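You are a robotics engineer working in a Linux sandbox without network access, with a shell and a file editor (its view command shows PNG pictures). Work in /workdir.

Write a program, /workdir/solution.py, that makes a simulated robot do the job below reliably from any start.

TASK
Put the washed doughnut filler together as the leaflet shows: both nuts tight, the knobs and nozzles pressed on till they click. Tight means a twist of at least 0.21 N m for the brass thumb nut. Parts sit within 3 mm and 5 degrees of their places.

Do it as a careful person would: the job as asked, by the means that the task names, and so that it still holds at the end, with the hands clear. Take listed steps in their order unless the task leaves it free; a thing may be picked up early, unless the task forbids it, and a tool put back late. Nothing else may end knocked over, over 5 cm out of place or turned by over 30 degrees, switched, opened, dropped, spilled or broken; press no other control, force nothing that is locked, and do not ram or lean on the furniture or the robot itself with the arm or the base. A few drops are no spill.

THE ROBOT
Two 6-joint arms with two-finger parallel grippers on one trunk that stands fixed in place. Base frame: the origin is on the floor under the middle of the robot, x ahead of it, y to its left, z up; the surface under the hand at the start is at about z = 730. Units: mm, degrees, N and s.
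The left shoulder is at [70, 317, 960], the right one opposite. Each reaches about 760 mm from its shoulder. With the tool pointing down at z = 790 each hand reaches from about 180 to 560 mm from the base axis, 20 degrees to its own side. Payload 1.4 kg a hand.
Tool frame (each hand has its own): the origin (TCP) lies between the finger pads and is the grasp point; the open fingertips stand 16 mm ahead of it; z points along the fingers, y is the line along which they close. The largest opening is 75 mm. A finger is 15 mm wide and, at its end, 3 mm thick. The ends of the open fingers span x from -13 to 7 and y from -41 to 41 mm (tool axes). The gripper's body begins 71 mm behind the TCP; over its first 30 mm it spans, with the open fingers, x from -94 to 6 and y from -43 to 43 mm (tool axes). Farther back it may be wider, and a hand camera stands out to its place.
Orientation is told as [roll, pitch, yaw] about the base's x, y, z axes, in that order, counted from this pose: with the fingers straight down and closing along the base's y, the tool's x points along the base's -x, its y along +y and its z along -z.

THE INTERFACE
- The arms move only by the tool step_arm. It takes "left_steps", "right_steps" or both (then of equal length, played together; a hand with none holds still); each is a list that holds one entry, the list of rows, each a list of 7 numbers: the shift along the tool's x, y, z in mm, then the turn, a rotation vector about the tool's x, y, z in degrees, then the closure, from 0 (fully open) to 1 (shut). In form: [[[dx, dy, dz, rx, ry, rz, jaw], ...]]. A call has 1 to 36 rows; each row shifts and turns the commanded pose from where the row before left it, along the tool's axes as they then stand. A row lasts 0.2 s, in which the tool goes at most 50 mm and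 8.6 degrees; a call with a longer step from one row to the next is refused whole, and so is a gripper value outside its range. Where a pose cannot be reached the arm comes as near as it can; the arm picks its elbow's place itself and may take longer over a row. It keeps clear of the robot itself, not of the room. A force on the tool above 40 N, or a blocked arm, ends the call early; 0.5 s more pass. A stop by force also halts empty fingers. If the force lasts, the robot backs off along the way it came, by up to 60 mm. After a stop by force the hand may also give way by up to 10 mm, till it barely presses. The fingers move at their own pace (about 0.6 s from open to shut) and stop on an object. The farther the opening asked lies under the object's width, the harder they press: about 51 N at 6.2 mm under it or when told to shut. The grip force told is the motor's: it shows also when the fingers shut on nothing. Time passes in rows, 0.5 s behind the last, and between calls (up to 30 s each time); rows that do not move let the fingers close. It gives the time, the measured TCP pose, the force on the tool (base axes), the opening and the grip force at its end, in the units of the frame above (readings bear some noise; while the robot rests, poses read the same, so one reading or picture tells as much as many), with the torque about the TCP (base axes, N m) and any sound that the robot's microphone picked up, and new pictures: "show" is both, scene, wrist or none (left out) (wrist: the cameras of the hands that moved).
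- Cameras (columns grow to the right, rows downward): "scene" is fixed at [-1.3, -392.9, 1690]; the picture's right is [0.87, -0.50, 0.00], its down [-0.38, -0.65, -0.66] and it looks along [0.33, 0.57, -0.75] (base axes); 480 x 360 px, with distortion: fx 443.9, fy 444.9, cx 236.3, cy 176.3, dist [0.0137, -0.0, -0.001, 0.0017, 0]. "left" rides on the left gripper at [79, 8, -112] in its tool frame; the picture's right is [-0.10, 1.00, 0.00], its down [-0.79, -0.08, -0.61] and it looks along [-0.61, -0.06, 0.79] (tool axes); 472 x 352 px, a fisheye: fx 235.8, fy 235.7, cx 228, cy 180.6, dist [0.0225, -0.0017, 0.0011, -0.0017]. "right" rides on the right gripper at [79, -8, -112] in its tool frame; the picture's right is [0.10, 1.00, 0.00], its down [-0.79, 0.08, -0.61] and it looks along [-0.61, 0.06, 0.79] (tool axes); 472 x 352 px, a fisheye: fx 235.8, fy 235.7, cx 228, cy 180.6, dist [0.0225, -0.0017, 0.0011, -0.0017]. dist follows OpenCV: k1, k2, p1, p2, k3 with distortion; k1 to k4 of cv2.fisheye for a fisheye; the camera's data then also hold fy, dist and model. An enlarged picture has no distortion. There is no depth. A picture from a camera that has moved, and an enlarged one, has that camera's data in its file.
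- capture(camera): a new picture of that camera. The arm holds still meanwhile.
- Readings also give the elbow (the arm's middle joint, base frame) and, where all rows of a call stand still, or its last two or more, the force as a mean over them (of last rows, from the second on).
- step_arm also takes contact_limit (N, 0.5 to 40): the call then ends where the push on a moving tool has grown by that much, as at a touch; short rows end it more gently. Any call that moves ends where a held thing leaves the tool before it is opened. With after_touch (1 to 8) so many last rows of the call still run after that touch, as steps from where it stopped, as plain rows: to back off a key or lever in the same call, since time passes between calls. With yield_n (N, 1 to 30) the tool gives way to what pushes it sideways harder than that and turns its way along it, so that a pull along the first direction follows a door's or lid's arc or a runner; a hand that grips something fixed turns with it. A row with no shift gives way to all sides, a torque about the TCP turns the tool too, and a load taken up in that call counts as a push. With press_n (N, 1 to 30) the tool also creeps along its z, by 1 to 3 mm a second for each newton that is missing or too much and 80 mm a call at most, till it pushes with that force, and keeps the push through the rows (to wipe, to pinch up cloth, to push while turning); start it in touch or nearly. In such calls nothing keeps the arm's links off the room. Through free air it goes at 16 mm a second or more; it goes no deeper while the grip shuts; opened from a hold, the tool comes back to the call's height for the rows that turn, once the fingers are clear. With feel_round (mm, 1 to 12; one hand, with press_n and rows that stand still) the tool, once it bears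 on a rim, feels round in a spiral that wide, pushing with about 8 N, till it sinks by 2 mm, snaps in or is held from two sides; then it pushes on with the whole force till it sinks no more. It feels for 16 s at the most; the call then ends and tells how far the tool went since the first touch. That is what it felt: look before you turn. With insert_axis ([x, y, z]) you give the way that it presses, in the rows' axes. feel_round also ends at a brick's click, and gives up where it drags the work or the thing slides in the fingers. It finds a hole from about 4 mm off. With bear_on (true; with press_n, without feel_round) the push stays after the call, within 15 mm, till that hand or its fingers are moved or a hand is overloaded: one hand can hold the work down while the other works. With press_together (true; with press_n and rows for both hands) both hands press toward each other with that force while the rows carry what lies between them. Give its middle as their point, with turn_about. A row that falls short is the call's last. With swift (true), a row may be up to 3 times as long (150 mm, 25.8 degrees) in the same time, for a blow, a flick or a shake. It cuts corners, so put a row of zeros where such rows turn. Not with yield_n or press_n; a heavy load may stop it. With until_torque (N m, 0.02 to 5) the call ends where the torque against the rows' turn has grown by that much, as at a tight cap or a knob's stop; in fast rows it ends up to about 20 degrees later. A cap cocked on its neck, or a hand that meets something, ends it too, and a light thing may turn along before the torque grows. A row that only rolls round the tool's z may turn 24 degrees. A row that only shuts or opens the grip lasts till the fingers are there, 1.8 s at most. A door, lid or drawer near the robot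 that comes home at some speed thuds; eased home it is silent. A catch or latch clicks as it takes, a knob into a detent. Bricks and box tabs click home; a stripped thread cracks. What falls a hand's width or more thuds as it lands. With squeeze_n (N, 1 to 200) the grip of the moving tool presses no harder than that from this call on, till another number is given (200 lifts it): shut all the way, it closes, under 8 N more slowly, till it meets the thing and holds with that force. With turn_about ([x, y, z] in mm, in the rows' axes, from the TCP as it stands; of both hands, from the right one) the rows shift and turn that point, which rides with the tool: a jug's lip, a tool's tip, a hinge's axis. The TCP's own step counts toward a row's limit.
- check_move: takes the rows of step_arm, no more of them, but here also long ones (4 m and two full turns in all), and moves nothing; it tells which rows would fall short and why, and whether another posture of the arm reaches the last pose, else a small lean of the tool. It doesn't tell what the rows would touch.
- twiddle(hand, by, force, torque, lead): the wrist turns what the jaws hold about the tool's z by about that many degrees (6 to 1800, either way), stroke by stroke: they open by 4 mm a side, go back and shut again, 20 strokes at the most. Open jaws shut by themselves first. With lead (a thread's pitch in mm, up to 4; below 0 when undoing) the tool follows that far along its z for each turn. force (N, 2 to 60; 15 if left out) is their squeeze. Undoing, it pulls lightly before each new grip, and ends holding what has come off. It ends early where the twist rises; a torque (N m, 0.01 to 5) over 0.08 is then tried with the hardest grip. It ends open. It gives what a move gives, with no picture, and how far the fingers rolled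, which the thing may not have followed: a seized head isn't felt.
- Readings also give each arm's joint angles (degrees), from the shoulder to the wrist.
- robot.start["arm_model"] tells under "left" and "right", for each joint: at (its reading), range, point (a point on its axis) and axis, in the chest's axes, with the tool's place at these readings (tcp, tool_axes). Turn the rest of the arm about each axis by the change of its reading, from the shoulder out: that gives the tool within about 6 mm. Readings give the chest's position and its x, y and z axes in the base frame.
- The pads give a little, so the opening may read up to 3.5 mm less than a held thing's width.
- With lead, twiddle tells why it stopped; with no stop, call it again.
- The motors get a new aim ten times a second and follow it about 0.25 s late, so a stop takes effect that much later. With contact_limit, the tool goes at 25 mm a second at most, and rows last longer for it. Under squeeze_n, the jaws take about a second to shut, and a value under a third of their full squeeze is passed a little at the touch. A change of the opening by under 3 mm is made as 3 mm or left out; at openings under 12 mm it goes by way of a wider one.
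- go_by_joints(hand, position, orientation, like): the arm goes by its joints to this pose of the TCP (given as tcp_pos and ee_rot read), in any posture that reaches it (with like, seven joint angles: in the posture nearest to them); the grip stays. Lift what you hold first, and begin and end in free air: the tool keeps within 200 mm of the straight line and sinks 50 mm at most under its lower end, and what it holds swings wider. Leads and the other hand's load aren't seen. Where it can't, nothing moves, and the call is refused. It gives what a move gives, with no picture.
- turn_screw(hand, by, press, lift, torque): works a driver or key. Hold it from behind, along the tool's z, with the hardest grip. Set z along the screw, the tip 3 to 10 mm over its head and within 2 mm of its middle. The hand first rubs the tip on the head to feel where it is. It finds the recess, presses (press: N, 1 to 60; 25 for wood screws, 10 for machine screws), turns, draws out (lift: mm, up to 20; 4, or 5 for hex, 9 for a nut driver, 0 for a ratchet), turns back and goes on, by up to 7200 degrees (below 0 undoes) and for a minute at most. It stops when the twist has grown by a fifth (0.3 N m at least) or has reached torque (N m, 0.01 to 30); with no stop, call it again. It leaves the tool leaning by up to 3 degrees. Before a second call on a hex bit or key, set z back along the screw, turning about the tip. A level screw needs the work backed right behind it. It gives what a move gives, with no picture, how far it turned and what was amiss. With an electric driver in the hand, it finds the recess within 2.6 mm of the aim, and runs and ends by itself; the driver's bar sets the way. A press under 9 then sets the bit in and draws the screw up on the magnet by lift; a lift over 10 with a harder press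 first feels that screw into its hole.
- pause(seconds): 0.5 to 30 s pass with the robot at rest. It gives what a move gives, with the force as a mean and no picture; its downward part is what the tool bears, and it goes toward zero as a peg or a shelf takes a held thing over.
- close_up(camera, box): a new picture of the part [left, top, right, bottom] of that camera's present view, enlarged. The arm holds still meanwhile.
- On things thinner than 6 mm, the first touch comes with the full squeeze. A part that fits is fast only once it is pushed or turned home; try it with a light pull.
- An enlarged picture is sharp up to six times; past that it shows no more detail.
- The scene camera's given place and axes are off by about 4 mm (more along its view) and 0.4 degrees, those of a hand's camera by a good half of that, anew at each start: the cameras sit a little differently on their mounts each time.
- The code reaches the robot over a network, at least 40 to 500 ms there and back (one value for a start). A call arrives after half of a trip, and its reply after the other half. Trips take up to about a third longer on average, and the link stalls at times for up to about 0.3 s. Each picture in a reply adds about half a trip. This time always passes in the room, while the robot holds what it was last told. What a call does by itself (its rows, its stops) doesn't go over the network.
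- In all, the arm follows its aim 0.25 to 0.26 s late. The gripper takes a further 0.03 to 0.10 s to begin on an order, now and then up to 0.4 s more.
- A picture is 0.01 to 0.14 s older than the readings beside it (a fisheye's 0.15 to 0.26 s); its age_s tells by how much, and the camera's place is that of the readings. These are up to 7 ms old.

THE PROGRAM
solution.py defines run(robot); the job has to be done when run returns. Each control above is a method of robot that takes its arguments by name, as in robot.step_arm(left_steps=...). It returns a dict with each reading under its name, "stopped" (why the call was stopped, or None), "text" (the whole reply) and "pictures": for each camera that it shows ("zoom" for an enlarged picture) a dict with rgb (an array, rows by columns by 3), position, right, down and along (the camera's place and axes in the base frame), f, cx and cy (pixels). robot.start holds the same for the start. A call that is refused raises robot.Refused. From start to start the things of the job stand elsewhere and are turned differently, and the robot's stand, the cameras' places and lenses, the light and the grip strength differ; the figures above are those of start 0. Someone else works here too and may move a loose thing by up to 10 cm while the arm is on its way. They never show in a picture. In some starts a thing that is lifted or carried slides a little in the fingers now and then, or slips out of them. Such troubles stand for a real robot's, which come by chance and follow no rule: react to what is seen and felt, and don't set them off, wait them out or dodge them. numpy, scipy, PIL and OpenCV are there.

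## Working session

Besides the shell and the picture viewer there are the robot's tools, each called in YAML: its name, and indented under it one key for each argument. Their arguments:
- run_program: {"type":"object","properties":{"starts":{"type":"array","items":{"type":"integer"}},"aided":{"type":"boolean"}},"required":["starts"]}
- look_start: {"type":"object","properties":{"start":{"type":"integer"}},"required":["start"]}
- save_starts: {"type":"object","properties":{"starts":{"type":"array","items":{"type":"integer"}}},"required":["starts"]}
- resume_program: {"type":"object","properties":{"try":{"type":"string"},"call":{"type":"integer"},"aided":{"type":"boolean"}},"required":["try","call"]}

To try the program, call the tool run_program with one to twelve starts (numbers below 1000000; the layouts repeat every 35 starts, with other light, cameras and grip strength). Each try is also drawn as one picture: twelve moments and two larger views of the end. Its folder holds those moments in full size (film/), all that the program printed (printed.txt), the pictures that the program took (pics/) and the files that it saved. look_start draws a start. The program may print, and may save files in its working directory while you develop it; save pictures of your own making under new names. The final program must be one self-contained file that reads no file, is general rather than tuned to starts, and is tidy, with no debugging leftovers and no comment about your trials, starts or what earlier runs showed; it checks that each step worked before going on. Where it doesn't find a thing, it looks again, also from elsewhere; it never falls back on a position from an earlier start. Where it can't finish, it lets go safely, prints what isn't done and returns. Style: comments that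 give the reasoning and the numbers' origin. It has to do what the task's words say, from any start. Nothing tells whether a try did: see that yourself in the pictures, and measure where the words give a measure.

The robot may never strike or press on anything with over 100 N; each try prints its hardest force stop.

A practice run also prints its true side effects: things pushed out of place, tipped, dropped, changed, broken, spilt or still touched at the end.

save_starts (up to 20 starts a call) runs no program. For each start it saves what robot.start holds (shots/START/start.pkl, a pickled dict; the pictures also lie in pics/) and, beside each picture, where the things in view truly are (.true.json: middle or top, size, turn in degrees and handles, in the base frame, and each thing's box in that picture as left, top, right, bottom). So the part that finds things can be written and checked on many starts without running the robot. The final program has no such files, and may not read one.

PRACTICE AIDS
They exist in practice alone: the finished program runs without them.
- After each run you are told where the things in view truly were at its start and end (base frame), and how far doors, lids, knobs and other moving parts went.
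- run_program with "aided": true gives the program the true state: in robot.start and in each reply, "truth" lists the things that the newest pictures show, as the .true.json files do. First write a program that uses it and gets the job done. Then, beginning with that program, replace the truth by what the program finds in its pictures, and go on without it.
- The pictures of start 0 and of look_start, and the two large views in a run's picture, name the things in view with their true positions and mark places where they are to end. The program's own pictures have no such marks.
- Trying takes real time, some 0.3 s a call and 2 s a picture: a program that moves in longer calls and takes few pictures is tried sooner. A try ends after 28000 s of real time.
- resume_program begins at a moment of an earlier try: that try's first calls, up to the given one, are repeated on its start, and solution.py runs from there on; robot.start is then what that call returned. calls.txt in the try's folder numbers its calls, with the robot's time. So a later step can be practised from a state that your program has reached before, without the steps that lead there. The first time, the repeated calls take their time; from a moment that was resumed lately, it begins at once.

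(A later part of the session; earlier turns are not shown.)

View /workdir/tmp/s.png

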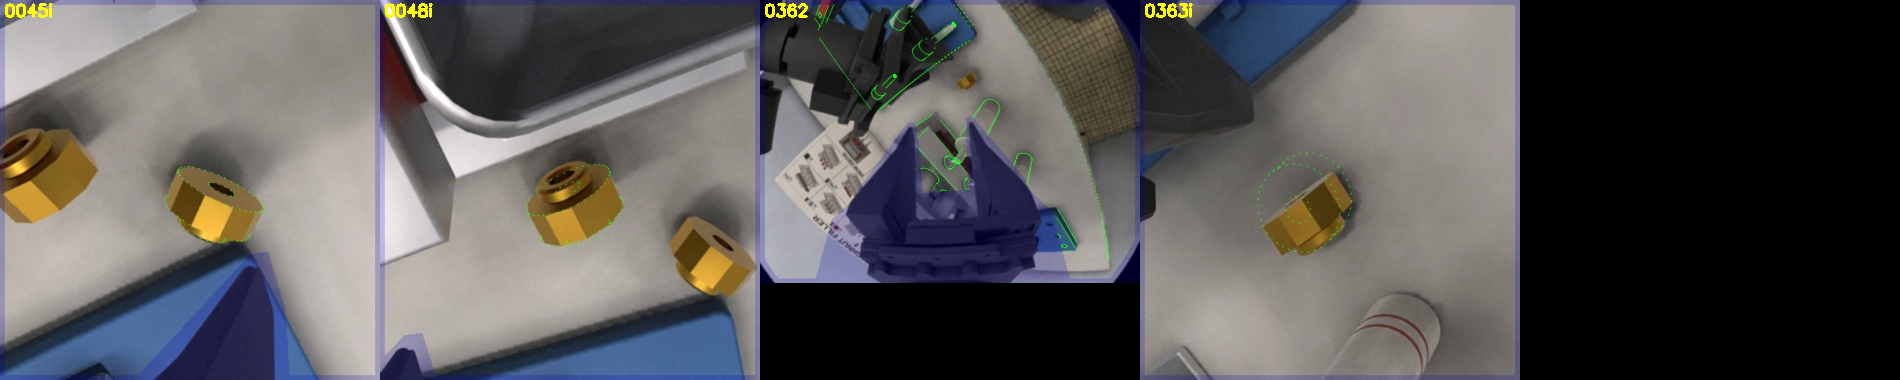

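```bash
cd /workdir; wc -l src/*.py; cat src/f_arm.py
```

```text
    91 src/a_math.py
   149 src/b_shape.py
   179 src/c_parts.py
   134 src/d_view.py
   173 src/e_scene.py
   309 src/f_arm.py
   215 src/g_search.py
    61 src/h_grasp.py
   249 src/i_bench.py
   223 src/j_hands.py
   369 src/k_job.py
  2152 total
# ---------------------------------------------------------------------------------------------
# An arm
# ---------------------------------------------------------------------------------------------
DOWN = np.diag([-1.0, 1, -1, 1])    # the tool with its fingers straight down
# From robot.start["arm_model"]: the way to each joint, its axis, and the way on to the TCP.
LINKS = shift([(0, 0, 0), (20, 0, 0), (0, 0, 264), (245, 0, 60), (0, 0, -74), (0, 0, 0)])
AXES = np.array([Z, Y, Y, Y, X, Z])
FLANGE = shift((-44, 0, -166.3)) @ DOWN
# The joints' ranges, counted from those links, less 4 degrees for the readings' errors.
LOWEST, HIGHEST = np.array([[-140, -84, -62, -174, -84, -114], [140, 114, 81, -6, 84, 114]])
# The joints are springs (N m a degree, from the force readings), and stick till their aim leads
# by the angles of FRICTION. Sideways the tool gives some 5 mm for a newton, so it is pushed by
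# leading each joint's aim by just the angle that the wanted force takes.
STIFFNESS = np.radians([80, 80, 80, 10, 10, 10])
FRICTION = np.array([0.18, 0.38, 0.28, 0.33, 0.16, 0.2])
LEVERS = np.array([6, 7, 6, 3, 3, 1.5])    # about how far the hand moves for a degree of each joint
# A finger from its tip backward: z, how far it reaches toward -x, and how thick it is.
FINGER = np.array([(16, -8.5, 2.8), (11, -12.5, 3.7), (6, -16, 4.5), (0, -20.5, 5.5), (-7, -27, 6.7),
                   (-15, -34, 8.7), (-25, -43, 13), (-36, -56, 18), (-49, -85, 22), (-62, -92, 22)])


def finger_shape(side):
    """The outline that a finger shows its camera; y counts from the finger's inner face."""
    shape = Shape(2.5)
    inner = [(3, 0.15, 16), (-8, 0.15, 16), (-19, 0.15, 1.5), (-42, 1.6, -24.5)]
    outer = [(4.5, 2.8, 16), (5, 7.6, -12.5), (4.2, 17.3, -37)]
    for corners in np.array(inner) * [1, side, 1], np.array(outer) * [1, side, 1]:
        for a, b in zip(corners, corners[1:]):
            shape.line(a, b)
    shape.line((3.7, 0.5 * side, 16), (3.7, 2.3 * side, 16))
    return shape


def hand_spheres():
    """Spheres (x, y, z, radius) that cover the hand, each with the side to which it opens."""
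    rows = []
    for z in (14.6, 10.5, 6, 1, -5, -12, -21, -32, -44, -57):
        far, thick = (np.interp(-z, -FINGER[:, 0], FINGER[:, i]) for i in (1, 2))
        r = thick / 2
        rows += [(x, side * r, z, r, side) for side in (1, -1)
                 for x in np.linspace(far + r, 5 - r, 3 if z > 0 else 4)]
    rows += [(x, side * y, z, 2, side) for x, z in ((-85, -48), (-93, -55), (-93, -63))    # the fingers' heels
             for y in (2, 20) for side in (1, -1)]
    # Farther from the fingertips the pose is less sure, so these are 3 mm larger than the parts.
    rows += [(x, side * 24, -74, 3, side) for x in (-94, -44, 6) for side in (1, -1)]      # carriers
    rows += [(*corner, 3, 0) for corner in lattice((-94, 6), (-43, 43), (-71, -101))]      # palm
    rows += [(*middle, 23, 0) for middle in lattice((-75, -44, -13), (-24, 24), [-89])]
    rows += [(-44, 0, -125, 34, 0), (-44, 0, -166, 37, 0), (-85, 0, -120, 22, 0)]          # motors
    rows += [(85, y, -123, 21, 0) for y in (-9, 9)] + [(x, 0, -112, 14, 0) for x in (20, 48)]    # camera
    rows += [(x, y, z, 4, 0) for x, z in ((88, -102), (101, -128), (69, -119)) for y in (-26, 26)]
    return np.array(rows)


HAND = hand_spheres()
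# The corners of camera, fingers and palm that the robot keeps off its own stand.
CORNERS = np.array([(x, 8 + side * 18, z) for x, z in ((88, -102), (94, -115), (101, -128), (75, -148)) for side in (1, -1)]
                   + [(x, side * y, z) for side in (1, -1) for x, y, z in
                      ((6, 20, 16), (6, 25, -14), (6, 42, -55), (6, 43, -100), (-92, 42, -52))], float)
FOREARM = np.array([(x, 0, 60.0) for x in (65, 125, 185, 245)])


def joints_of(poses, shoulder):
    """Joint angles for tool poses, as the motors would read them; NaN where out of reach."""
    wrist = apply(poses, np.array([[-44, 0, -166.3]]))[..., 0, :] - shoulder
    swivel = np.degrees(np.arctan2(wrist[..., 1], wrist[..., 0]))
    axes = turn(Z, -swivel) @ poses @ DOWN
    pitch = np.arctan2(axes[..., 0, 2], axes[..., 2, 2])
    out = norm(wrist[..., :2]) - 20 + 74 * np.sin(pitch)
    up = wrist[..., 2] + 74 * np.cos(pitch)
    forearm = np.hypot(245, 60)
    cosine = (out ** 2 + up ** 2 - 264 ** 2 - forearm ** 2) / (2 * 264 * forearm)
    bend = np.arccos(np.where(np.abs(cosine) < 1, cosine, np.nan))
    lean = np.arctan2(out, up) - np.arctan2(forearm * np.sin(bend), 264 + forearm * np.cos(bend))
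    elbow = bend + np.arctan2(60, 245) - np.pi / 2
    angles = [lean, elbow, pitch - lean - elbow, np.arcsin(np.clip(-axes[..., 1, 2], -1, 1)),
              np.arctan2(axes[..., 1, 0], axes[..., 1, 1])]
    return np.stack([swivel, *np.degrees(angles)], -1)


def leeway(joints):
    """How far the joint nearest to its limit is from it; below 0 where out of reach."""
    return np.nan_to_num(np.minimum(joints - LOWEST, HIGHEST - joints).min(-1), nan=-90)


class Mishap(Exception):
    """A step did not go as meant."""


class Arm:
    # What is left of the readings' error once the joints' offsets are known. It changes over
    # some 100 mm of travel.
    WOBBLE = (0.7, 0.7, 0.7, 0.17, 0.17, 0.17)

    def __init__(self, robot, scene, side):
        self.robot, self.scene, self.side = robot, scene, side
        self.shoulder = np.array([60.0, 300 if side == "left" else -300, 960])
        # Each joint reads up to a few degrees wrong, and the whole arm sags a little.
        self.foot = scene.add(None, np.eye(4), (2, 2, 1, 0.7, 0.7, 0))
        self.foot.motion = shift(self.shoulder)
        self.links = []
        for axis in AXES:
            doubt = np.concatenate([[0.6] * 3, 0.25 + 1.4 * axis])
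            self.links.append(scene.add(([self.foot] + self.links)[-1], np.eye(4), doubt))
        self.flange = scene.add(self.links[-1], np.eye(4), (2.5, 2.5, 2.5, 0.3, 0.3, 1.5))
        self.flange.motion = FLANGE
        self.hand = scene.add(self.flange, np.eye(4), self.WOBBLE)
        self.fingers = [Frame(self.hand, np.eye(4), None, finger_shape(side)) for side in (1, -1)]
        self.reading, self.jaw, self.load, self.clicks = None, 0.0, None, 0
        self.read(robot.start)
        self.aims, self.bias = self.joints, np.zeros(6)
        picture = robot.start["pictures"][side]
        mount = shift(picture["position"])
        mount[:3, :3] = Rotation.from_matrix(np.transpose([picture[k] for k in ("right", "down", "along")])).as_matrix()
        self.camera = scene.add(self.hand, inverse(self.reading) @ mount, (2, 2, 2, 0.25, 0.25, 0.25))
        self.lens = View(picture, self.camera, self.blinds())    # to tell what a pose would show
        self.white, self.chance = None, np.random.default_rng(0)

    def read(self, reply):
        """Take in a reply's readings."""
        self.reply, before = reply, self.reading
        self.reading = shift(reply[self.side + "_tcp_pos"])
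        angles = Rotation.from_euler("xyz", reply[self.side + "_ee_rot"], degrees=True)
        self.reading[:3, :3] = angles.as_matrix() @ DOWN[:3, :3]
        self.joints = joints_of(self.reading, self.shoulder)
        self.opening = reply[self.side + "_grip_width"]
        for link, motion in zip(self.links, LINKS @ turn(AXES, self.joints)):
            link.motion = motion
        for finger, side in zip(self.fingers, (1, -1)):
            finger.motion = shift(side * self.opening / 2 * Y)
        if before is not None:
            travel = norm(twist_between(before, self.reading, place_of(before)) * [1, 1, 1, 3, 3, 3])
            self.scene.fade(self.hand, np.exp(-travel / 150), self.WOBBLE)

    def chain(self, joints, true=True):
        """The poses of the six links and of the tool at these joint readings."""
        pose, poses = (self.foot.pose if true else self.foot.motion), []
        for i, link in enumerate(self.links):
            pose = pose @ LINKS[i] @ turn(AXES[i], joints[..., i]) @ (link.local if true else np.eye(4))
            poses.append(pose)
        return poses + [pose @ FLANGE @ (self.flange.local @ self.hand.local if true else np.eye(4))]

    def blinds(self, open_fingers=False):
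        """The corners of the hand's parts that stand in its camera's view."""
        wide = self.opening / 2 + 20
        pieces = [np.vstack([lattice((-60, 7), (-wide, 0, wide), [-56]), lattice((-60, 15), (-45, 45), (-75, -130))])]
        if not open_fingers:
            corners = np.array([(x, y, z) for z, far, thick in FINGER for x in (far, 5) for y in (0, thick)])
            pieces += [(corners + self.opening / 2 * Y) * [1, side, 1] for side in (1, -1)]
        return [apply(self.hand.pose, piece) for piece in pieces]

    def readings_for(self, poses):
        """The joint readings at which the tool truly has these poses."""
        joints = joints_of(poses, self.shoulder)
        for _ in range(2):
            joints = np.where(np.isnan(joints).any(-1, keepdims=True), (LOWEST + HIGHEST) / 2, joints)
            miss = inverse(self.chain(joints)[-1]) @ self.chain(joints, False)[-1]
            joints = joints_of(poses @ miss, self.shoulder)
        return joints

    def spare(self, joints):
        """The leeway in degrees, or the mm left to the stand less 4, whichever is less."""
        links = self.chain(np.nan_to_num(joints), False)
        corners = gap(STAND.solids, apply(links[-1], CORNERS * [1, np.sign(self.shoulder[1]), 1]))
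        wrist = gap(STAND.solids, np.stack([place_of(links[3]), place_of(links[4])], -2), 80) - 45
        return np.minimum(leeway(joints), np.minimum(corners.min(-1), wrist.min(-1)) - 4)

    def gaps(self, joints, opening, solids, loaded=False):
        """How far each sphere of the arm, and each point of its load, is from the solids."""
        links = self.chain(joints)
        hand = HAND[:, :3] + np.multiply.outer(np.divide(opening, 2), HAND[:, 4:] * Y)
        gaps = [gap(solids, apply(links[-1], hand), 57) - HAND[:, 3], gap(solids, apply(links[2], FOREARM), 65) - 45]
        if loaded and self.load:
            gaps.append(gap(solids + STAND.solids, apply(links[-1] @ self.load.local, self.load.shape.hull), 22) - 2)
        return np.concatenate(gaps, -1)

    def call(self, control, **arguments):
        try:
            reply = getattr(self.robot, control)(**arguments)
        except self.robot.Refused as refusal:
            raise Mishap(f"a move was refused: {refusal}") from None
        self.read(reply)
        self.clicks += "snap" in str(reply.get("heard"))
        return reply

    def relax(self):
        """Command the pose that the arm has. That ends any push, and makes the command known."""
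        self.aims, reply = self.joints, self.reply
        self.call("go_by_joints", hand=self.side, position=list(reply[self.side + "_tcp_pos"]),
                  orientation=list(reply[self.side + "_ee_rot"]))

    def play(self, aims, **options):
        """Command these joint angles, one row for each set."""
        poses = self.chain(np.array([self.aims, *aims]), False)[-1]
        steps = inverse(poses[:-1]) @ poses[1:]
        rows = np.column_stack([place_of(steps), turn_of(steps), [self.jaw] * len(steps)])
        self.aims = aims[-1]
        for first in range(0, len(rows), 36):
            options[self.side + "_steps"] = [rows[first:first + 36].tolist()]
            reply = self.call("step_arm", **options)
            stopped = reply["stopped"] or ("out of reach" in reply["text"] and "the arm fell short")
            if stopped:
                self.relax()
            if self.load and self.opening < min(self.load.gripped - 3, 0.75 * self.load.gripped):
                part, self.load = self.load, None
                self.scene.lose(part)
                raise Mishap(f"the {part.kind.name} slipped out of the fingers")
            if stopped:
                raise Mishap(stopped)

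    def grip(self, opening, squeeze=200):
        self.jaw = float(np.clip(1 - opening / 75, 0, 1))
        self.play([self.aims], squeeze_n=squeeze)

    def give(self, force, point, torque=0 * Z):
        """How far each joint's aim has to lead for a force at a point (N) and a torque (N m)."""
        links = np.array(self.chain(self.joints)[:6])
        axes = (links[:, :3, :3] @ AXES[..., None])[..., 0]
        return (np.cross(axes, point - place_of(links)) @ force / 1000 + axes @ torque) / STIFFNESS

    def sag(self):
        """The lead that carries the arm's unbalanced weight and its load."""
        return self.bias + (self.give(self.load.kind.weight * Z, place_of(self.load.pose)) if self.load else 0)

    def steer(self, corners, pace, rest=1, **options):
        """Take the aims through these corners at `pace` mm a row, setting off and stopping gently."""
        aims = np.vstack([np.linspace(a, b, 40) for a, b in zip([self.aims, *corners], corners)])
        poses = self.chain(aims, False)[-1]
        steps = inverse(poses[:-1]) @ poses[1:]
        # A degree counts as 5 mm, which keeps a row under its limits of 50 mm and 8.6 degrees.
        way = np.cumsum([0, *np.maximum(norm(place_of(steps)), 5 * norm(turn_of(steps)))])
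        count = np.arange(int(way[-1] / pace) + 3)
        speeds = np.minimum(np.minimum(count, count[::-1]) + 1, 3)
        marks = way[-1] * np.cumsum([*speeds, *[0] * rest]) / speeds.sum()
        self.play(np.transpose([np.interp(marks, way, angles) for angles in aims.T]), **options)

    def thrust(self, force, point):
        """Push for a moment. Leading the arm that far for longer would be taken for a blocked arm."""
        rise = np.linspace(0, 1, 2 + int(norm(force) / 4))    # 4 N take up to 35 mm and 7.5 degrees
        self.play(self.aims + np.outer([*rise[1:], 1, 1, *rise[-2::-1]], self.give(force, point)))

    def follow(self, corners, pace, **options):
        """Go through these joint readings in free air. Each aim leads by the joint's friction."""
        corners, start, sag = np.array(corners), self.joints, self.sag()
        legs = np.diff([start, *corners], axis=0)
        lead, leads = (self.aims - start - sag).clip(-FRICTION / 2, FRICTION / 2), []
        for leg in legs:
            lead = np.where(np.abs(leg) > 0.1, FRICTION * np.tanh(leg / 0.25), lead)
            leads.append(lead)
        self.steer(corners + leads + sag, pace, **options)
        if np.abs(corners[-1] - self.joints).max() > 3:    # once more, from a command that is surely known
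            self.relax()
            self.steer([corners[-1] + lead + sag], 12)
        miss = corners[-1] - self.joints
        if np.abs(miss).max() > 3:
            self.relax()
            raise Mishap("the arm did not get where it was sent")
        self.bias = (self.bias + 0.2 * miss.clip(-1, 1)).clip(-1.5, 1.5)

    def glide(self, target, pace=12):
        """Go straight to a pose near by."""
        count = 1 + int(norm(place_of(target) - place_of(self.hand.pose)) / 15)
        joints = self.readings_for(between(self.hand.pose, target, np.linspace(0, 1, count + 1)[1:]))
        if self.spare(joints).min() < -6:
            raise Mishap("a pose is out of reach")
        self.follow(joints, pace)

    def settle(self, target, within, tries=4):
        """Glide to a pose, and again as long as the joints' friction leaves the tool off it."""
        for _ in range(tries):
            self.glide(target, 8)
            miss = twist_between(self.hand.pose, target, place_of(target))
            note("settle", miss)
            if norm(miss[:3] * [1, 1, 0.6]) < within and norm(miss[3:]) < within:
                break

    def travel(self, target):
        """Go to a pose by way of two corners, which are bred at random till the way is short and clear."""
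        ends = np.array([self.joints, self.readings_for(target)])
        solids, opening = self.scene.solids([self.load]), max(self.opening, 75 * (1 - self.jaw))
        if self.spare(ends[1]) < -4:
            raise Mishap("a pose is out of reach")

        def room(joints):
            return np.concatenate([self.gaps(joints, opening, solids, True), self.spare(joints)[..., None] + 10], -1)

        def judge(starts, stops, shares):
            """The costs of legs, and by how much they come too near to things."""
            joints = starts[..., None, :] + shares[:, None] * (stops - starts)[..., None, :]
            gaps, from_ends = room(joints), norm((joints[..., None, :] - ends) * LEVERS)[..., None]
            # All should keep 18 mm off and must keep 7, but near an end no more than it does there.
            lack = ((at_ends + 0.15 * from_ends).min(-2).clip(max=18) - gaps).clip(0)
            fault = ((at_ends + 0.02 * from_ends - 1).min(-2).clip(max=7) - gaps).clip(0).max(-1).sum(-1)
            return norm((stops - starts) * LEVERS) * (1 + (lack.max(-1) ** 2).mean(-1) / 4) + 300 * fault, fault

        # Leaning the shoulder back lifts the hand, and bending the elbow draws it in.
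        lifts = [(0, -lean, bend, lean - bend, 0, 0) for lean, bend in ((0, 0), (8, 0), (18, 0), (30, 8), (42, 20), (8, -15))]
        corners, at_ends = ends + list(itertools.product(lifts, lifts)), room(ends)
        near_end, between_corners = np.linspace(0.2, 1, 10) ** 2, np.linspace(0, 1, 8 + int(norm(np.diff(ends.T).T * LEVERS)[0] / 25))
        for generation in range(30):
            corners = corners.clip(LOWEST - 2, HIGHEST + 2)
            costs, faults = np.sum(judge(ends, corners, near_end), 2) + judge(corners[:, 0], corners[:, 1], between_corners)
            best = costs.argmin()
            length = norm(np.diff([ends[0], *corners[best], ends[1]], axis=0) * LEVERS).sum()
            if not faults[best] and costs[best] < (1.3 + 0.3 * generation) * length + 30:
                note("travel", generation, length, costs[best])
                return self.follow([*corners[best], ends[1]], (28 if self.load else 38) / (1 + (costs[best] > 2 * length + 30)))
            steps = np.geomspace(2, 150, 24)[:, None, None] * self.chance.normal(size=(24, 2, 6)) / LEVERS
            corners = np.concatenate([corners[[best]], corners[best] + steps * (self.chance.random((24, 2, 1)) < 0.7)])
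        raise Mishap("there is no clear way")
```

```bash
cd /workdir; cat src/i_bench.py
```

```text
# ---------------------------------------------------------------------------------------------
# Looking round the bench
# ---------------------------------------------------------------------------------------------
def tool_at(arm, azimuth, radius, height, tilt, yaw=0.0):
    """A pose told round the arm's shoulder: tilt leans the fingertips away from it."""
    place = shift(np.stack(np.broadcast_arrays(radius, 0, height), -1))
    return shift(arm.shoulder * [1, 1, 0]) @ turn(Z, azimuth) @ place @ turn(Y, -tilt) @ turn(Z, yaw) @ DOWN


class Bench:
    """What is known of the bench, and the ways of finding out more."""

    def __init__(self, robot):
        self.scene = scene = Scene()
        self.left, self.right = (Arm(robot, scene, side) for side in ("left", "right"))
        self.body = scene.anchor
        self.deep_tray, self.flat_tray, self.leaflet, self.room = (
            scene.add(None, np.eye(4), [0] * 6, shape) for shape in (DEEP_TRAY, FLAT_TRAY, LEAFLET, ROOM))
        self.parts = [self.new_part(kind) for kind in [BALL] * 3 + [NUT] * 2 + [BARREL] * 3]
        self.trays = (self.deep_tray, DEEP_TRAY_HOLDS), (self.flat_tray, FLAT_TRAY_HOLDS)
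        for tray, holds in self.trays:
            self.parts += [self.new_part(kind, tray, local) for kind, local in holds]
        self.views, self.chance = [], np.random.default_rng(0)

    def new_part(self, kind, parent=None, local=np.eye(4)):
        part = self.scene.add(parent, local, SEATED, kind.shape)
        part.kind, part.lie = kind, LEVEL
        return part

    def picture(self, arm, points=None):
        """A view from the arm's camera: the whole of it, or enlarged round these points."""
        if points is None:
            picture = arm.robot.capture(camera=arm.side)["pictures"][arm.side]
        else:
            arm.lens.pose = arm.camera.pose
            pixels = arm.lens.project(points)
            half = np.clip(np.ptp(pixels, axis=0).max() / 2 + 15, 50, 150)
            middle = np.clip((pixels.min(0) + pixels.max(0)) / 2, half + 1, [471 - half, 351 - half])
            box = [int(v) for v in (*(middle - half), *(middle + half))]
            picture = arm.robot.close_up(camera=arm.side, box=box)["pictures"]["zoom"]
        if arm.white is None:   # the first picture, over the bench, shows how the camera sits on the hand
            view = View(picture, arm.camera, arm.blinds(True))
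            self.scene.fit(arm.fingers, [view], 8, 10, self.scene.first_guess(arm.fingers, view))
            arm.white = view.white
        return View(picture, arm.camera, arm.blinds(), arm.white)

    def look(self, arm, points=None, without=()):
        """Take a picture and correct the scene by it. Gives the view."""
        scene, view = self.scene, self.picture(arm, points)
        things = [thing for thing in scene.things if thing is not self.leaflet and thing not in without]
        before = scene.save()
        guess = scene.first_guess([thing for thing in things if thing is not arm.load], view) if points is None else None
        matched, expected = sum(scene.fit(things, [view], 6, 4 if points is None else 7, guess).values())
        note("look", arm, view, things, matched, expected)
        if matched < 0.25 * expected:   # a true match finds half of the edges or more
            scene.restore(before)
            view.pose = arm.camera.pose
        return view

    def keep(self, view):
        """Keep a view for searching."""
        self.views.append(self.scene.kept(view, self.scene.things))

    def find_fixtures(self):
        """Look down from high up, to the front and to either side, till all four are found."""
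        scene, arm = self.scene, self.left
        wanted = [(self.body, (280, 540), (120, 380)), (self.deep_tray, (180, 480), (400, 640)),
                  (self.flat_tray, (240, 560), (-200, 80))]
        for azimuth, radius, tilt in ((25, 320, 0), (0, 320, 0), (-30, 320, 0), (-30, 380, 18), (-5, 380, 18),
                                      (30, 380, 18), (15, 280, 0), (-15, 280, 0), (40, 340, 8), (-40, 340, 8)):
            arm.travel(arm.chain(joints_of(tool_at(arm, azimuth, radius, 990, tilt), arm.shoulder))[-1])
            was_lost = self.body not in scene.things
            view = self.look(arm) if scene.things else self.picture(arm)
            for fixture, xs, ys in wanted:
                if fixture not in scene.things:
                    held = [part for part in self.parts if part.parent is fixture]
                    find_fixture(scene, [view], [fixture] + held, xs, ys)
            if self.body not in scene.things:
                continue
            if was_lost:
                scene.reset(self.room, self.body, np.eye(4), (5, 1, 0.3, 0, 0, 0.7))
                scene.things.append(self.room)
            self.keep(view)
            if len(self.views) >= 3 and all(fixture in scene.things for fixture, _, _ in wanted):
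                x, y, _ = apply(self.body.pose, 230 * X[None])[0]    # the leaflet stands behind the filler
                find_fixture(scene, self.views, [self.leaflet], (x - 60, x + 60), (y - 140, y + 140), 0.28)
            if self.leaflet in scene.things:
                self.views = [scene.kept(view, scene.things) for view in self.views]
                return
        raise Mishap("the filler, its trays or its leaflet are not to be seen")

    def vantages(self, arm):
        """Tool poses to look from, well clear of what is known and above anything that is not."""
        poses = tool_at(arm, *lattice(range(-60, 81, 14), range(230, 600, 70), (880, 930, 980),
                                      (-12, 8, 28), (-85, 0, 85)).T)
        joints = arm.readings_for(poses)
        clear = arm.gaps(np.nan_to_num(joints), 75, self.scene.solids([arm.load]), True).min(1) > 19
        # With the elbow bent more the arm nears the trunk, and stretched more it is less exact.
        return poses[clear & (arm.spare(joints) > 5) & (joints[:, 2] < 58) & (joints[:, 2] > -48)]

    def sights(self, arm, cameras, points):
        """How well each camera pose shows each point: 1 from 250 mm, less from farther off."""
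        solids = self.scene.solids([part for part in self.parts if part.kind is BALL])
        merit = np.zeros((len(cameras), len(points)))
        for row, arm.lens.pose in zip(merit, cameras):
            row[:] = arm.lens.shows(points) * (250 / norm(points - arm.lens.eye).clip(250)) ** 2
            row[row > 0] *= in_sight(solids, points[row > 0], arm.lens.eye)
        return merit

    def places(self, step, middle=None, radius=np.inf):
        """A lattice of places on the bench, as far as the arms reach."""
        places = apply(self.body.pose, lattice(np.arange(-220, 290, step), np.arange(-440, 520, step), [0]))
        return places if middle is None else places[norm((places - middle)[:, :2]) < radius]

    def scan(self, places, most):
        """Take the views that add most to what the kept ones show of these places."""
        arm, solids = self.left, self.scene.solids()
        points = np.column_stack([places[:, :2], floor_at(solids, places) + 12])
        points = points[gap(solids, points, 12) > 8]
        poses = self.vantages(arm)
        poses = self.chance.permutation(poses)[:300]
        merits = self.sights(arm, poses @ arm.camera.local, points).clip(max=0.6)
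        need = 1.2 - self.sights(arm, np.reshape([view.pose for view in self.views], (-1, 4, 4)), points).clip(max=0.6).sum(0)
        chosen = []
        while len(chosen) < most:
            gains = (merits * need.clip(0) ** 2).sum(1)
            gains[chosen] = 0
            if gains.max() < 0.5:
                break
            chosen.append(np.argmax(gains))
            need -= merits[chosen[-1]]
        note("scan", len(points), len(chosen), (need > 0.6).mean(), (need > 1.1).mean())
        joints = list(arm.readings_for(poses[chosen])) if chosen else []
        while joints:
            closest = joints.pop(np.argmin(norm((joints - arm.joints) * [2, 2, 2, 1, 1, 0.7])))
            with contextlib.suppress(Mishap):    # the other views will do
                arm.travel(arm.chain(closest)[-1])
                self.keep(self.look(arm))

    def go_to_see(self, *faces):
        """Go where the camera best shows one of these faces (points, normal). Gives which one."""
        arm = self.left
        poses = np.concatenate([[arm.hand.pose], self.vantages(arm)])
        cameras, merits = poses @ arm.camera.local, []
        for points, normal in faces:
            sights = points.mean(0) - place_of(cameras)
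            slant, off_centre = angle(-sights, normal), angle(cameras[:, :3, 2], sights)
            # From 35 degrees off its normal, a face shows and so does how far away it is.
            merits.append(self.sights(arm, cameras, points).mean(1) * np.where(slant < 65, 1, 0.1)
                          * np.exp(-((slant - 35) / 50) ** 2 - (off_centre / 60) ** 2))
        worth = np.max(merits, 0) - norm(place_of(poses) - place_of(arm.hand.pose)) / 3000
        for best in peaks(worth + 1, place_of(poses), 4, 30):
            with contextlib.suppress(Mishap):
                if best:
                    arm.travel(poses[best])
                return np.argmax(merits, 0)[best]
        raise Mishap("there is no way to a place to look from")

    def confirm(self, arm, part, doubt):
        """Look at a part from where the hand is, and fit it anew. If it is not there, it is lost."""
        scene, hull = self.scene, part.shape.hull
        views = [self.look(arm, without=[part]), self.look(arm, apply(part.pose, hull + 8 * unit(hull)), [part])]
        scene.set_down(part, part.pose, doubt)
        if doubt is SUNK:
            shifts = lattice(*[np.arange(-2, 2.1)] * 2, np.arange(-4, 6.1)) @ part.local[:3, :3].T
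        else:
            shifts = lattice(*[np.arange(-16, 16.1, 0.8)] * 2, [0])
        if refit(scene, part, doubt, views, shifts) < PLAIN:
            scene.lose(part)
            raise Mishap(f"the {part.kind.name} is not where it was")
        return views[-1]

    def tell_ends(self, barrel, doubt):
        """Confirm a barrel, and which way round it is: only its foot has the small hole."""
        ends = [barrel.pose @ flip @ shift(30 * Z) for flip in (np.eye(4), turn(X, 180))]
        seen = self.go_to_see(*[(apply(end, 8 * circle(5) + Z), end[:3, 2]) for end in ends])
        view = self.confirm(self.left, barrel, doubt)
        end = barrel.pose @ turn(X, 180 * seen) @ shift(30 * Z)
        lines = view.lines(apply(end, 5.5 * circle(30)), np.cross(Z, circle(30)) @ end[:3, :3].T)
        hole = view.edges_near(lines, np.full(30, 0.9 * view.focal[0] / norm(view.eye - place_of(end))))[1].mean()
        note("ends", seen, hole)
        if (hole > 0.18) != seen:    # a third of its rim or more is found where there is one
            barrel.local = barrel.local @ turn(X, 180)

    def inspect(self, part, guesses):
        """Go close, and keep the guess (pose, doubt) that an enlarged view bears out, if any."""
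        scene, arm, middle = self.scene, self.left, place_of(guesses[0][0])
        self.go_to_see((middle + 0.5 * part.kind.size.min() * np.array([X, -X, Y, -Y, Z]), Z))
        wide = self.look(arm)
        close = self.picture(arm, middle + 0.6 * part.kind.size.max() * np.vstack([np.eye(3), -np.eye(3)]))
        views = [scene.kept(view, scene.things) for view in (wide, close)]

        def tried(pose, doubt):
            settle(scene, part, pose, doubt, self.views[-12:] + views[:1])
            score = settle(scene, part, part.pose, doubt, views[1:], 6)
            return score * (0.85 if doubt in (ASKEW, LEANING) else 1), part.pose, doubt

        results = [tried(*guess) for guess in guesses]
        score, pose, doubt = max(results, key=lambda result: result[0])
        if 0.6 * PLAIN < score < 1.6 * PLAIN and part.kind is not BALL:    # it may lie otherwise than guessed
            results += [tried(*item[1:]) for item in find_near(scene, part, self.views[-12:] + views, pose, LEANING, self.chance)]
            score, pose, doubt = max(results, key=lambda result: result[0])
        note("inspect", part, [r[0] for r in results], pose, views[1])
        self.views.append(views[0])
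        if score > PLAIN:
            scene.set_down(part, pose, doubt)
            scene.things.append(part)
            part.lie = doubt
            if part.kind is BARREL:
                self.tell_ends(part, doubt)

    def holders(self, kind):
        """The poses of the trays' empty holders for such a part."""
        poses = [tray.pose @ local for tray, holds in self.trays for held, local in holds if held is kind]
        return [pose for pose in poses if gap(self.scene.solids(), place_of(pose)) > 0]

    def search(self, parts, places, holes):
        """Search the kept views for these parts, all of one kind, and inspect what turns up."""
        scene = self.scene
        found = find_part(scene, parts[0], self.views, places, 20)
        for pose in holes:
            found.append((settle(scene, parts[0], pose, SUNK, self.views), parts[0].pose, SUNK))
            if found[-1][0] < 2 * PLAIN:
                found += find_near(scene, parts[0], self.views, pose, ASKEW, self.chance)
        found.sort(key=lambda item: -item[0])
        for _ in range(len(parts) + 3):
            if not parts or not found or found[0][0] < 0.08:
                break
            near = [norm(place_of(pose) - place_of(found[0][1])) < 0.8 * parts[0].kind.size.min() for _, pose, _ in found]
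            with contextlib.suppress(Mishap):
                self.inspect(parts[0], [item[1:] for item, is_near in zip(found, near) if is_near][:4])
            if parts[0] in scene.things:
                self.views = [scene.kept(view, parts[:1]) for view in self.views]
                parts.pop(0)
            found = [item for item, is_near in zip(found, near) if not is_near]

    def lost(self, kind):
        return [part for part in self.parts if part.kind is kind and part not in self.scene.things]

    def find_parts(self, kinds, middle=None, radius=np.inf, holes=()):
        """Look for the parts of these kinds whose place is not known, also in the given holes."""
        self.scan(self.places(25, middle, radius), 12)
        for view in self.views:
            view.pose = view.camera.pose
        for kind in kinds:
            if self.lost(kind):
                self.search(self.lost(kind), self.places(4, middle, radius), [*holes, *self.holders(kind)])
```

```bash
cd /workdir; cat src/j_hands.py
```

```text
# ---------------------------------------------------------------------------------------------
# Taking parts and putting them in their places
# ---------------------------------------------------------------------------------------------
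IN_HAND = (2, 0.3, 2, 0.5, 3, 0.5)   # between the pads a part may slide and pitch, but little else


class Seat:
    """A place for a part, in the body's frame, with z as the way out.

    The part goes in by `depth`, is slid on with up to `force`, and is let go `short` of its place.
    A resting place is a seat without any of these, where the part may lie any way up.
    """

    def __init__(self, kind, local, depth=0.0, force=0.0, short=0.0, attitude=np.eye(4), cost=0):
        self.kind, self.local, self.attitude, self.cost = kind, local, attitude, cost
        self.depth, self.force, self.short = depth, force, short
        self.part, self.needs_click = None, kind in (KNOB, NOZZLE)


class Hands(Bench):
    def mouth(self, seat):
        return self.body.pose @ seat.local

    def above(self, seat, height, off=(0, 0)):
        """The pose of a part at a height over its seat."""
        return self.mouth(seat) @ shift((*off, height)) @ seat.attitude

    def offset(self, part, seat):
        """Where a part is, counted from its seat."""
        return place_of(inverse(self.mouth(seat)) @ part.pose)

    def skew(self, part, seat):
        goal = self.above(seat, 0)
        return norm(turn_of(inverse(self.spun_like(part, goal)) @ part.pose))

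    def is_in(self, part, seat):
        """Whether a part has gone into its seat, if not all the way."""
        *off, height = self.offset(part, seat)
        return seat.depth and norm(off) < 4.5 and height < seat.depth - 3 and self.skew(part, seat) < 8

    @staticmethod
    def spun_like(part, goal):
        """Of all poses that look like the goal, the one that the part comes to by the least turn."""
        pose = part.pose
        if part.kind is BALL:
            wanted = pose.copy()
        elif part.kind.is_round:
            wanted = swing(pose[:3, 2], goal[:3, 2]) @ pose
        else:
            wanted = min(goal @ part.kind.spins, key=lambda spun: norm(turn_of(inverse(spun) @ pose)))
        wanted[:3, 3] = place_of(goal)
        return wanted

    def aim(self, arm, goal):
        """The tool pose that brings the held part to a pose."""
        return self.spun_like(arm.load, goal) @ inverse(arm.load.local)

    def release_height(self, arm, seat):
        """A ball that has slid up between the pads is let go that much higher, or the fingers would jam."""
        slid = place_of(arm.load.pose) - place_of(arm.hand.pose @ inverse(arm.load.grasp.pose))
        return seat.short + max(slid[2], 0) * (seat.kind is BALL and seat.depth > 0)

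    def seat_efforts(self, arm, part, seat, grasps, wanted=True):
        way_out = (seat.depth - seat.short + 12) * self.mouth(seat)[:3, 2]
        return efforts(arm, part.kind, grasps, self.above(seat, seat.short), way_out, self.scene.solids([part]), wanted)

    def pick(self, arm, part, grasp, tool, doubt):
        """Go to a part, see just where it is, and grip it."""
        arm.grip(grasp.opening)
        skin, eye = apply(part.pose, part.shape.skin), place_of(tool @ shift(-BACK_OFF * Z) @ arm.camera.local)
        hidden = doubt is not SUNK and in_sight(self.scene.solids([part]), skin, eye).mean() < 0.4
        if hidden and arm is self.left:    # behind the hopper, say
            self.go_to_see((skin, Z))
            self.confirm(arm, part, doubt)
        arm.travel(tool @ shift(-BACK_OFF * Z))
        if hidden:
            self.look(arm)
        else:
            self.confirm(arm, part, doubt)
        spins = part.pose @ part.kind.spins @ grasp.pose
        planned = tool  # dev
        tool = spins[np.argmin(norm(turn_of(inverse(spins) @ tool)))]
        room = arm.gaps(arm.readings_for(tool), grasp.opening, self.scene.solids([part])).min()
        note("pick", part, tool, twist_between(planned, tool, place_of(tool)), room)
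        if room < -1:
            raise Mishap(f"the {part.kind.name} lies otherwise than it seemed")
        arm.settle(tool @ shift(-25 * Z), 3)
        try:
            arm.settle(tool, 1.3)
            arm.grip(0)
            note("gripped", arm.opening, grasp.width)
            if not -min(5, 0.6 * grasp.width) < arm.opening - grasp.width < 2.5:
                raise Mishap(f"the fingers missed the {part.kind.name}")
        except Mishap:
            self.back_off(arm, max(grasp.opening, arm.opening + 8))
            raise
        arm.load, part.grasp, part.gripped = part, grasp, arm.opening
        # The pads centre and square the part between them; along them it stays where it was.
        off = place_of(inverse(arm.hand.pose) @ part.pose) - place_of(inverse(grasp.pose))
        self.scene.reset(part, arm.hand, shift(off * [1, 0, 1]) @ inverse(grasp.pose), IN_HAND)

    def back_off(self, arm, opening):
        """End any push, open the fingers, and draw them back."""
        arm.steer([arm.joints + arm.sag()], 10, 0)
        arm.grip(opening)
        arm.glide(arm.hand.pose @ shift(-BACK_OFF * Z))

    def look_close(self, arm, seat, slide=4):
        """An enlarged look at the held part and its seat. The part may have slid and pitched that far."""
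        part = arm.load
        poses = np.array([part.pose, self.above(seat, seat.depth / 2)])
        view = self.look(arm, apply(poses, part.shape.hull).reshape(-1, 3), [part])
        steps = np.arange(-slide, slide + 0.1, 0.8)
        return refit(self.scene, part, IN_HAND, [view], lattice(steps, [0], steps), np.outer(range(-slide, slide + 1, 4), Y))

    def bring(self, arm, seat):
        """Carry the held part to just before its seat, and see how it lies in the fingers."""
        part = arm.load
        costs, tools = self.seat_efforts(arm, part, seat, [part.grasp])
        if not np.isfinite(costs[0]):
            raise Mishap(f"the {part.kind.name} cannot be brought there as it is held")
        arm.travel(shift((seat.depth - seat.short + 16) * self.mouth(seat)[:3, 2]) @ tools[0])
        self.look(arm, without=[part])
        self.look_close(arm, seat, 12)
        arm.glide(self.aim(arm, self.above(seat, seat.depth + 7)), 8)
        self.look_close(arm, seat)
        goal = self.aim(arm, self.above(seat, self.release_height(arm, seat)))
        room = arm.gaps(arm.readings_for(goal), arm.opening, self.scene.solids([part])).min()
        note("inhand", twist_between(inverse(part.grasp.pose), part.local, place_of(part.local)), room)
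        if room < -3:
            raise Mishap(f"the {part.kind.name} has slid too far in the fingers")

    def lean(self, arm, tool, force, point, pace):
        """Send the tool to a pose, and have it push on from there with a force at a point."""
        goal, onward = arm.readings_for(np.array([tool, shift(4 * unit(force)) @ tool]))
        arm.steer([goal + arm.sag() + (3 * (onward - goal)).clip(-FRICTION, FRICTION) + arm.give(force, point)], pace)

    def push(self, arm, seat, height, force, pace=4, off=(0, 0)):
        """Push the held part toward a height over its seat. Gives the height that it gets to."""
        inward = -self.mouth(seat)[:3, 2]
        tip = place_of(arm.load.pose) + seat.kind.size[2] / 2 * inward
        self.lean(arm, self.aim(arm, self.above(seat, height, off)), force * inward, tip, pace)
        return self.offset(arm.load, seat)[2]

    def enter(self, arm, seat):
        """Tap the held part lightly on its seat's mouth, at and round the aim, till it goes in."""
        for count, off in enumerate([0 * X] * 2 + [*(1.3 * circle(4)), 0 * X, *(2.4 * circle(6))]):
            if count in (2, 6):
                self.look_close(arm, seat)
            arm.settle(self.aim(arm, self.above(seat, seat.depth + 2.5, off[:2])), 0.8, 3)
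            hover = self.offset(arm.load, seat)  # dev
            height = self.push(arm, seat, seat.depth - 4, 1.5, off=off[:2])
            note("tap", off, hover, self.offset(arm.load, seat), arm.reply["left_contact_force"])
            if height < seat.depth - 3.5:
                return
            arm.glide(self.aim(arm, self.above(seat, seat.depth + 6)))
        raise Mishap(f"the {seat.kind.name} does not go in")

    def slide(self, arm, seat):
        """Push the held part on, harder whenever it stops, up to the seat's force."""
        force, height = 2, self.offset(arm.load, seat)[2]
        while True:
            before, height = height, self.push(arm, seat, max(height - 10, min(height, seat.short) - 1), force, 6)
            note("slide", force, self.offset(arm.load, seat), self.skew(arm.load, seat), arm.reply["left_contact_force"])
            if before - height < 3 or height < -3:
                if force >= seat.force:
                    break
                force = min(force + 4, seat.force)
        if height > seat.short + 9:
            raise Mishap(f"the {seat.kind.name} sticks on its way in")

    def click(self, arm, seat, point):
        """Thrust at a part that the hand bears on, till it clicks. That takes some 15 N."""
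        clicks = arm.clicks
        for force in 13, 17, 21:
            if arm.clicks == clicks:
                arm.thrust(-force * self.mouth(seat)[:3, 2], point)
                note("thrust", force, arm.clicks - clicks, arm.hand.pose)
        seat.needs_click = arm.clicks == clicks

    def prod(self, arm, part, seat):
        """Click a nozzle home with the flat back of a finger, where a grip has no room to do it."""
        inward, pose = -self.mouth(seat)[:3, 2], self.above(seat, self.offset(part, seat)[2])
        costs, tools = efforts(arm, part.kind, PRODS, pose, -12 * inward, self.scene.solids([part]))
        if not np.isfinite(costs.min()):
            raise Mishap("there is no room to push the nozzle")
        tool, tip = tools[costs.argmin()], place_of(pose) - part.kind.size[2] / 2 * inward
        note("prod", costs, tool)
        arm.grip(0, 20)
        arm.travel(shift(-12 * inward) @ tool @ shift(-25 * Z))
        self.look(arm)
        arm.settle(shift(-6 * inward) @ tool, 2)
        try:
            self.lean(arm, tool, 3 * inward, tip, 6)
            touch = twist_between(tool, arm.hand.pose, tip)[:3]
            note("touch", touch)
            if touch @ inward > 9:
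                raise Mishap("the finger missed the nozzle")
            self.click(arm, seat, tip)
        finally:
            arm.glide(shift(-12 * inward) @ tool)
            arm.glide(shift(-12 * inward) @ tool @ shift(-25 * Z))

    def put(self, arm, seat):
        """Put the held part in a seat and let go of it."""
        part = arm.load
        if not self.is_in(part, seat):
            self.bring(arm, seat)
            if seat.force:
                self.enter(arm, seat)
        if seat.force:
            self.slide(arm, seat)
            if part.kind is KNOB and seat.needs_click:
                self.click(arm, seat, place_of(part.pose))
        else:
            arm.settle(self.aim(arm, self.above(seat, self.release_height(arm, seat) or 2.5)), 1.5)
            if not seat.short:   # till the bench takes its weight
                self.push(arm, seat, -0.5, part.kind.weight + 0.3)
        self.scene.set_down(part, self.above(seat, seat.short * (part.kind is not BALL)), SUNK)
        arm.load, part.lie = None, LEVEL
        self.back_off(arm, part.grasp.opening)
```

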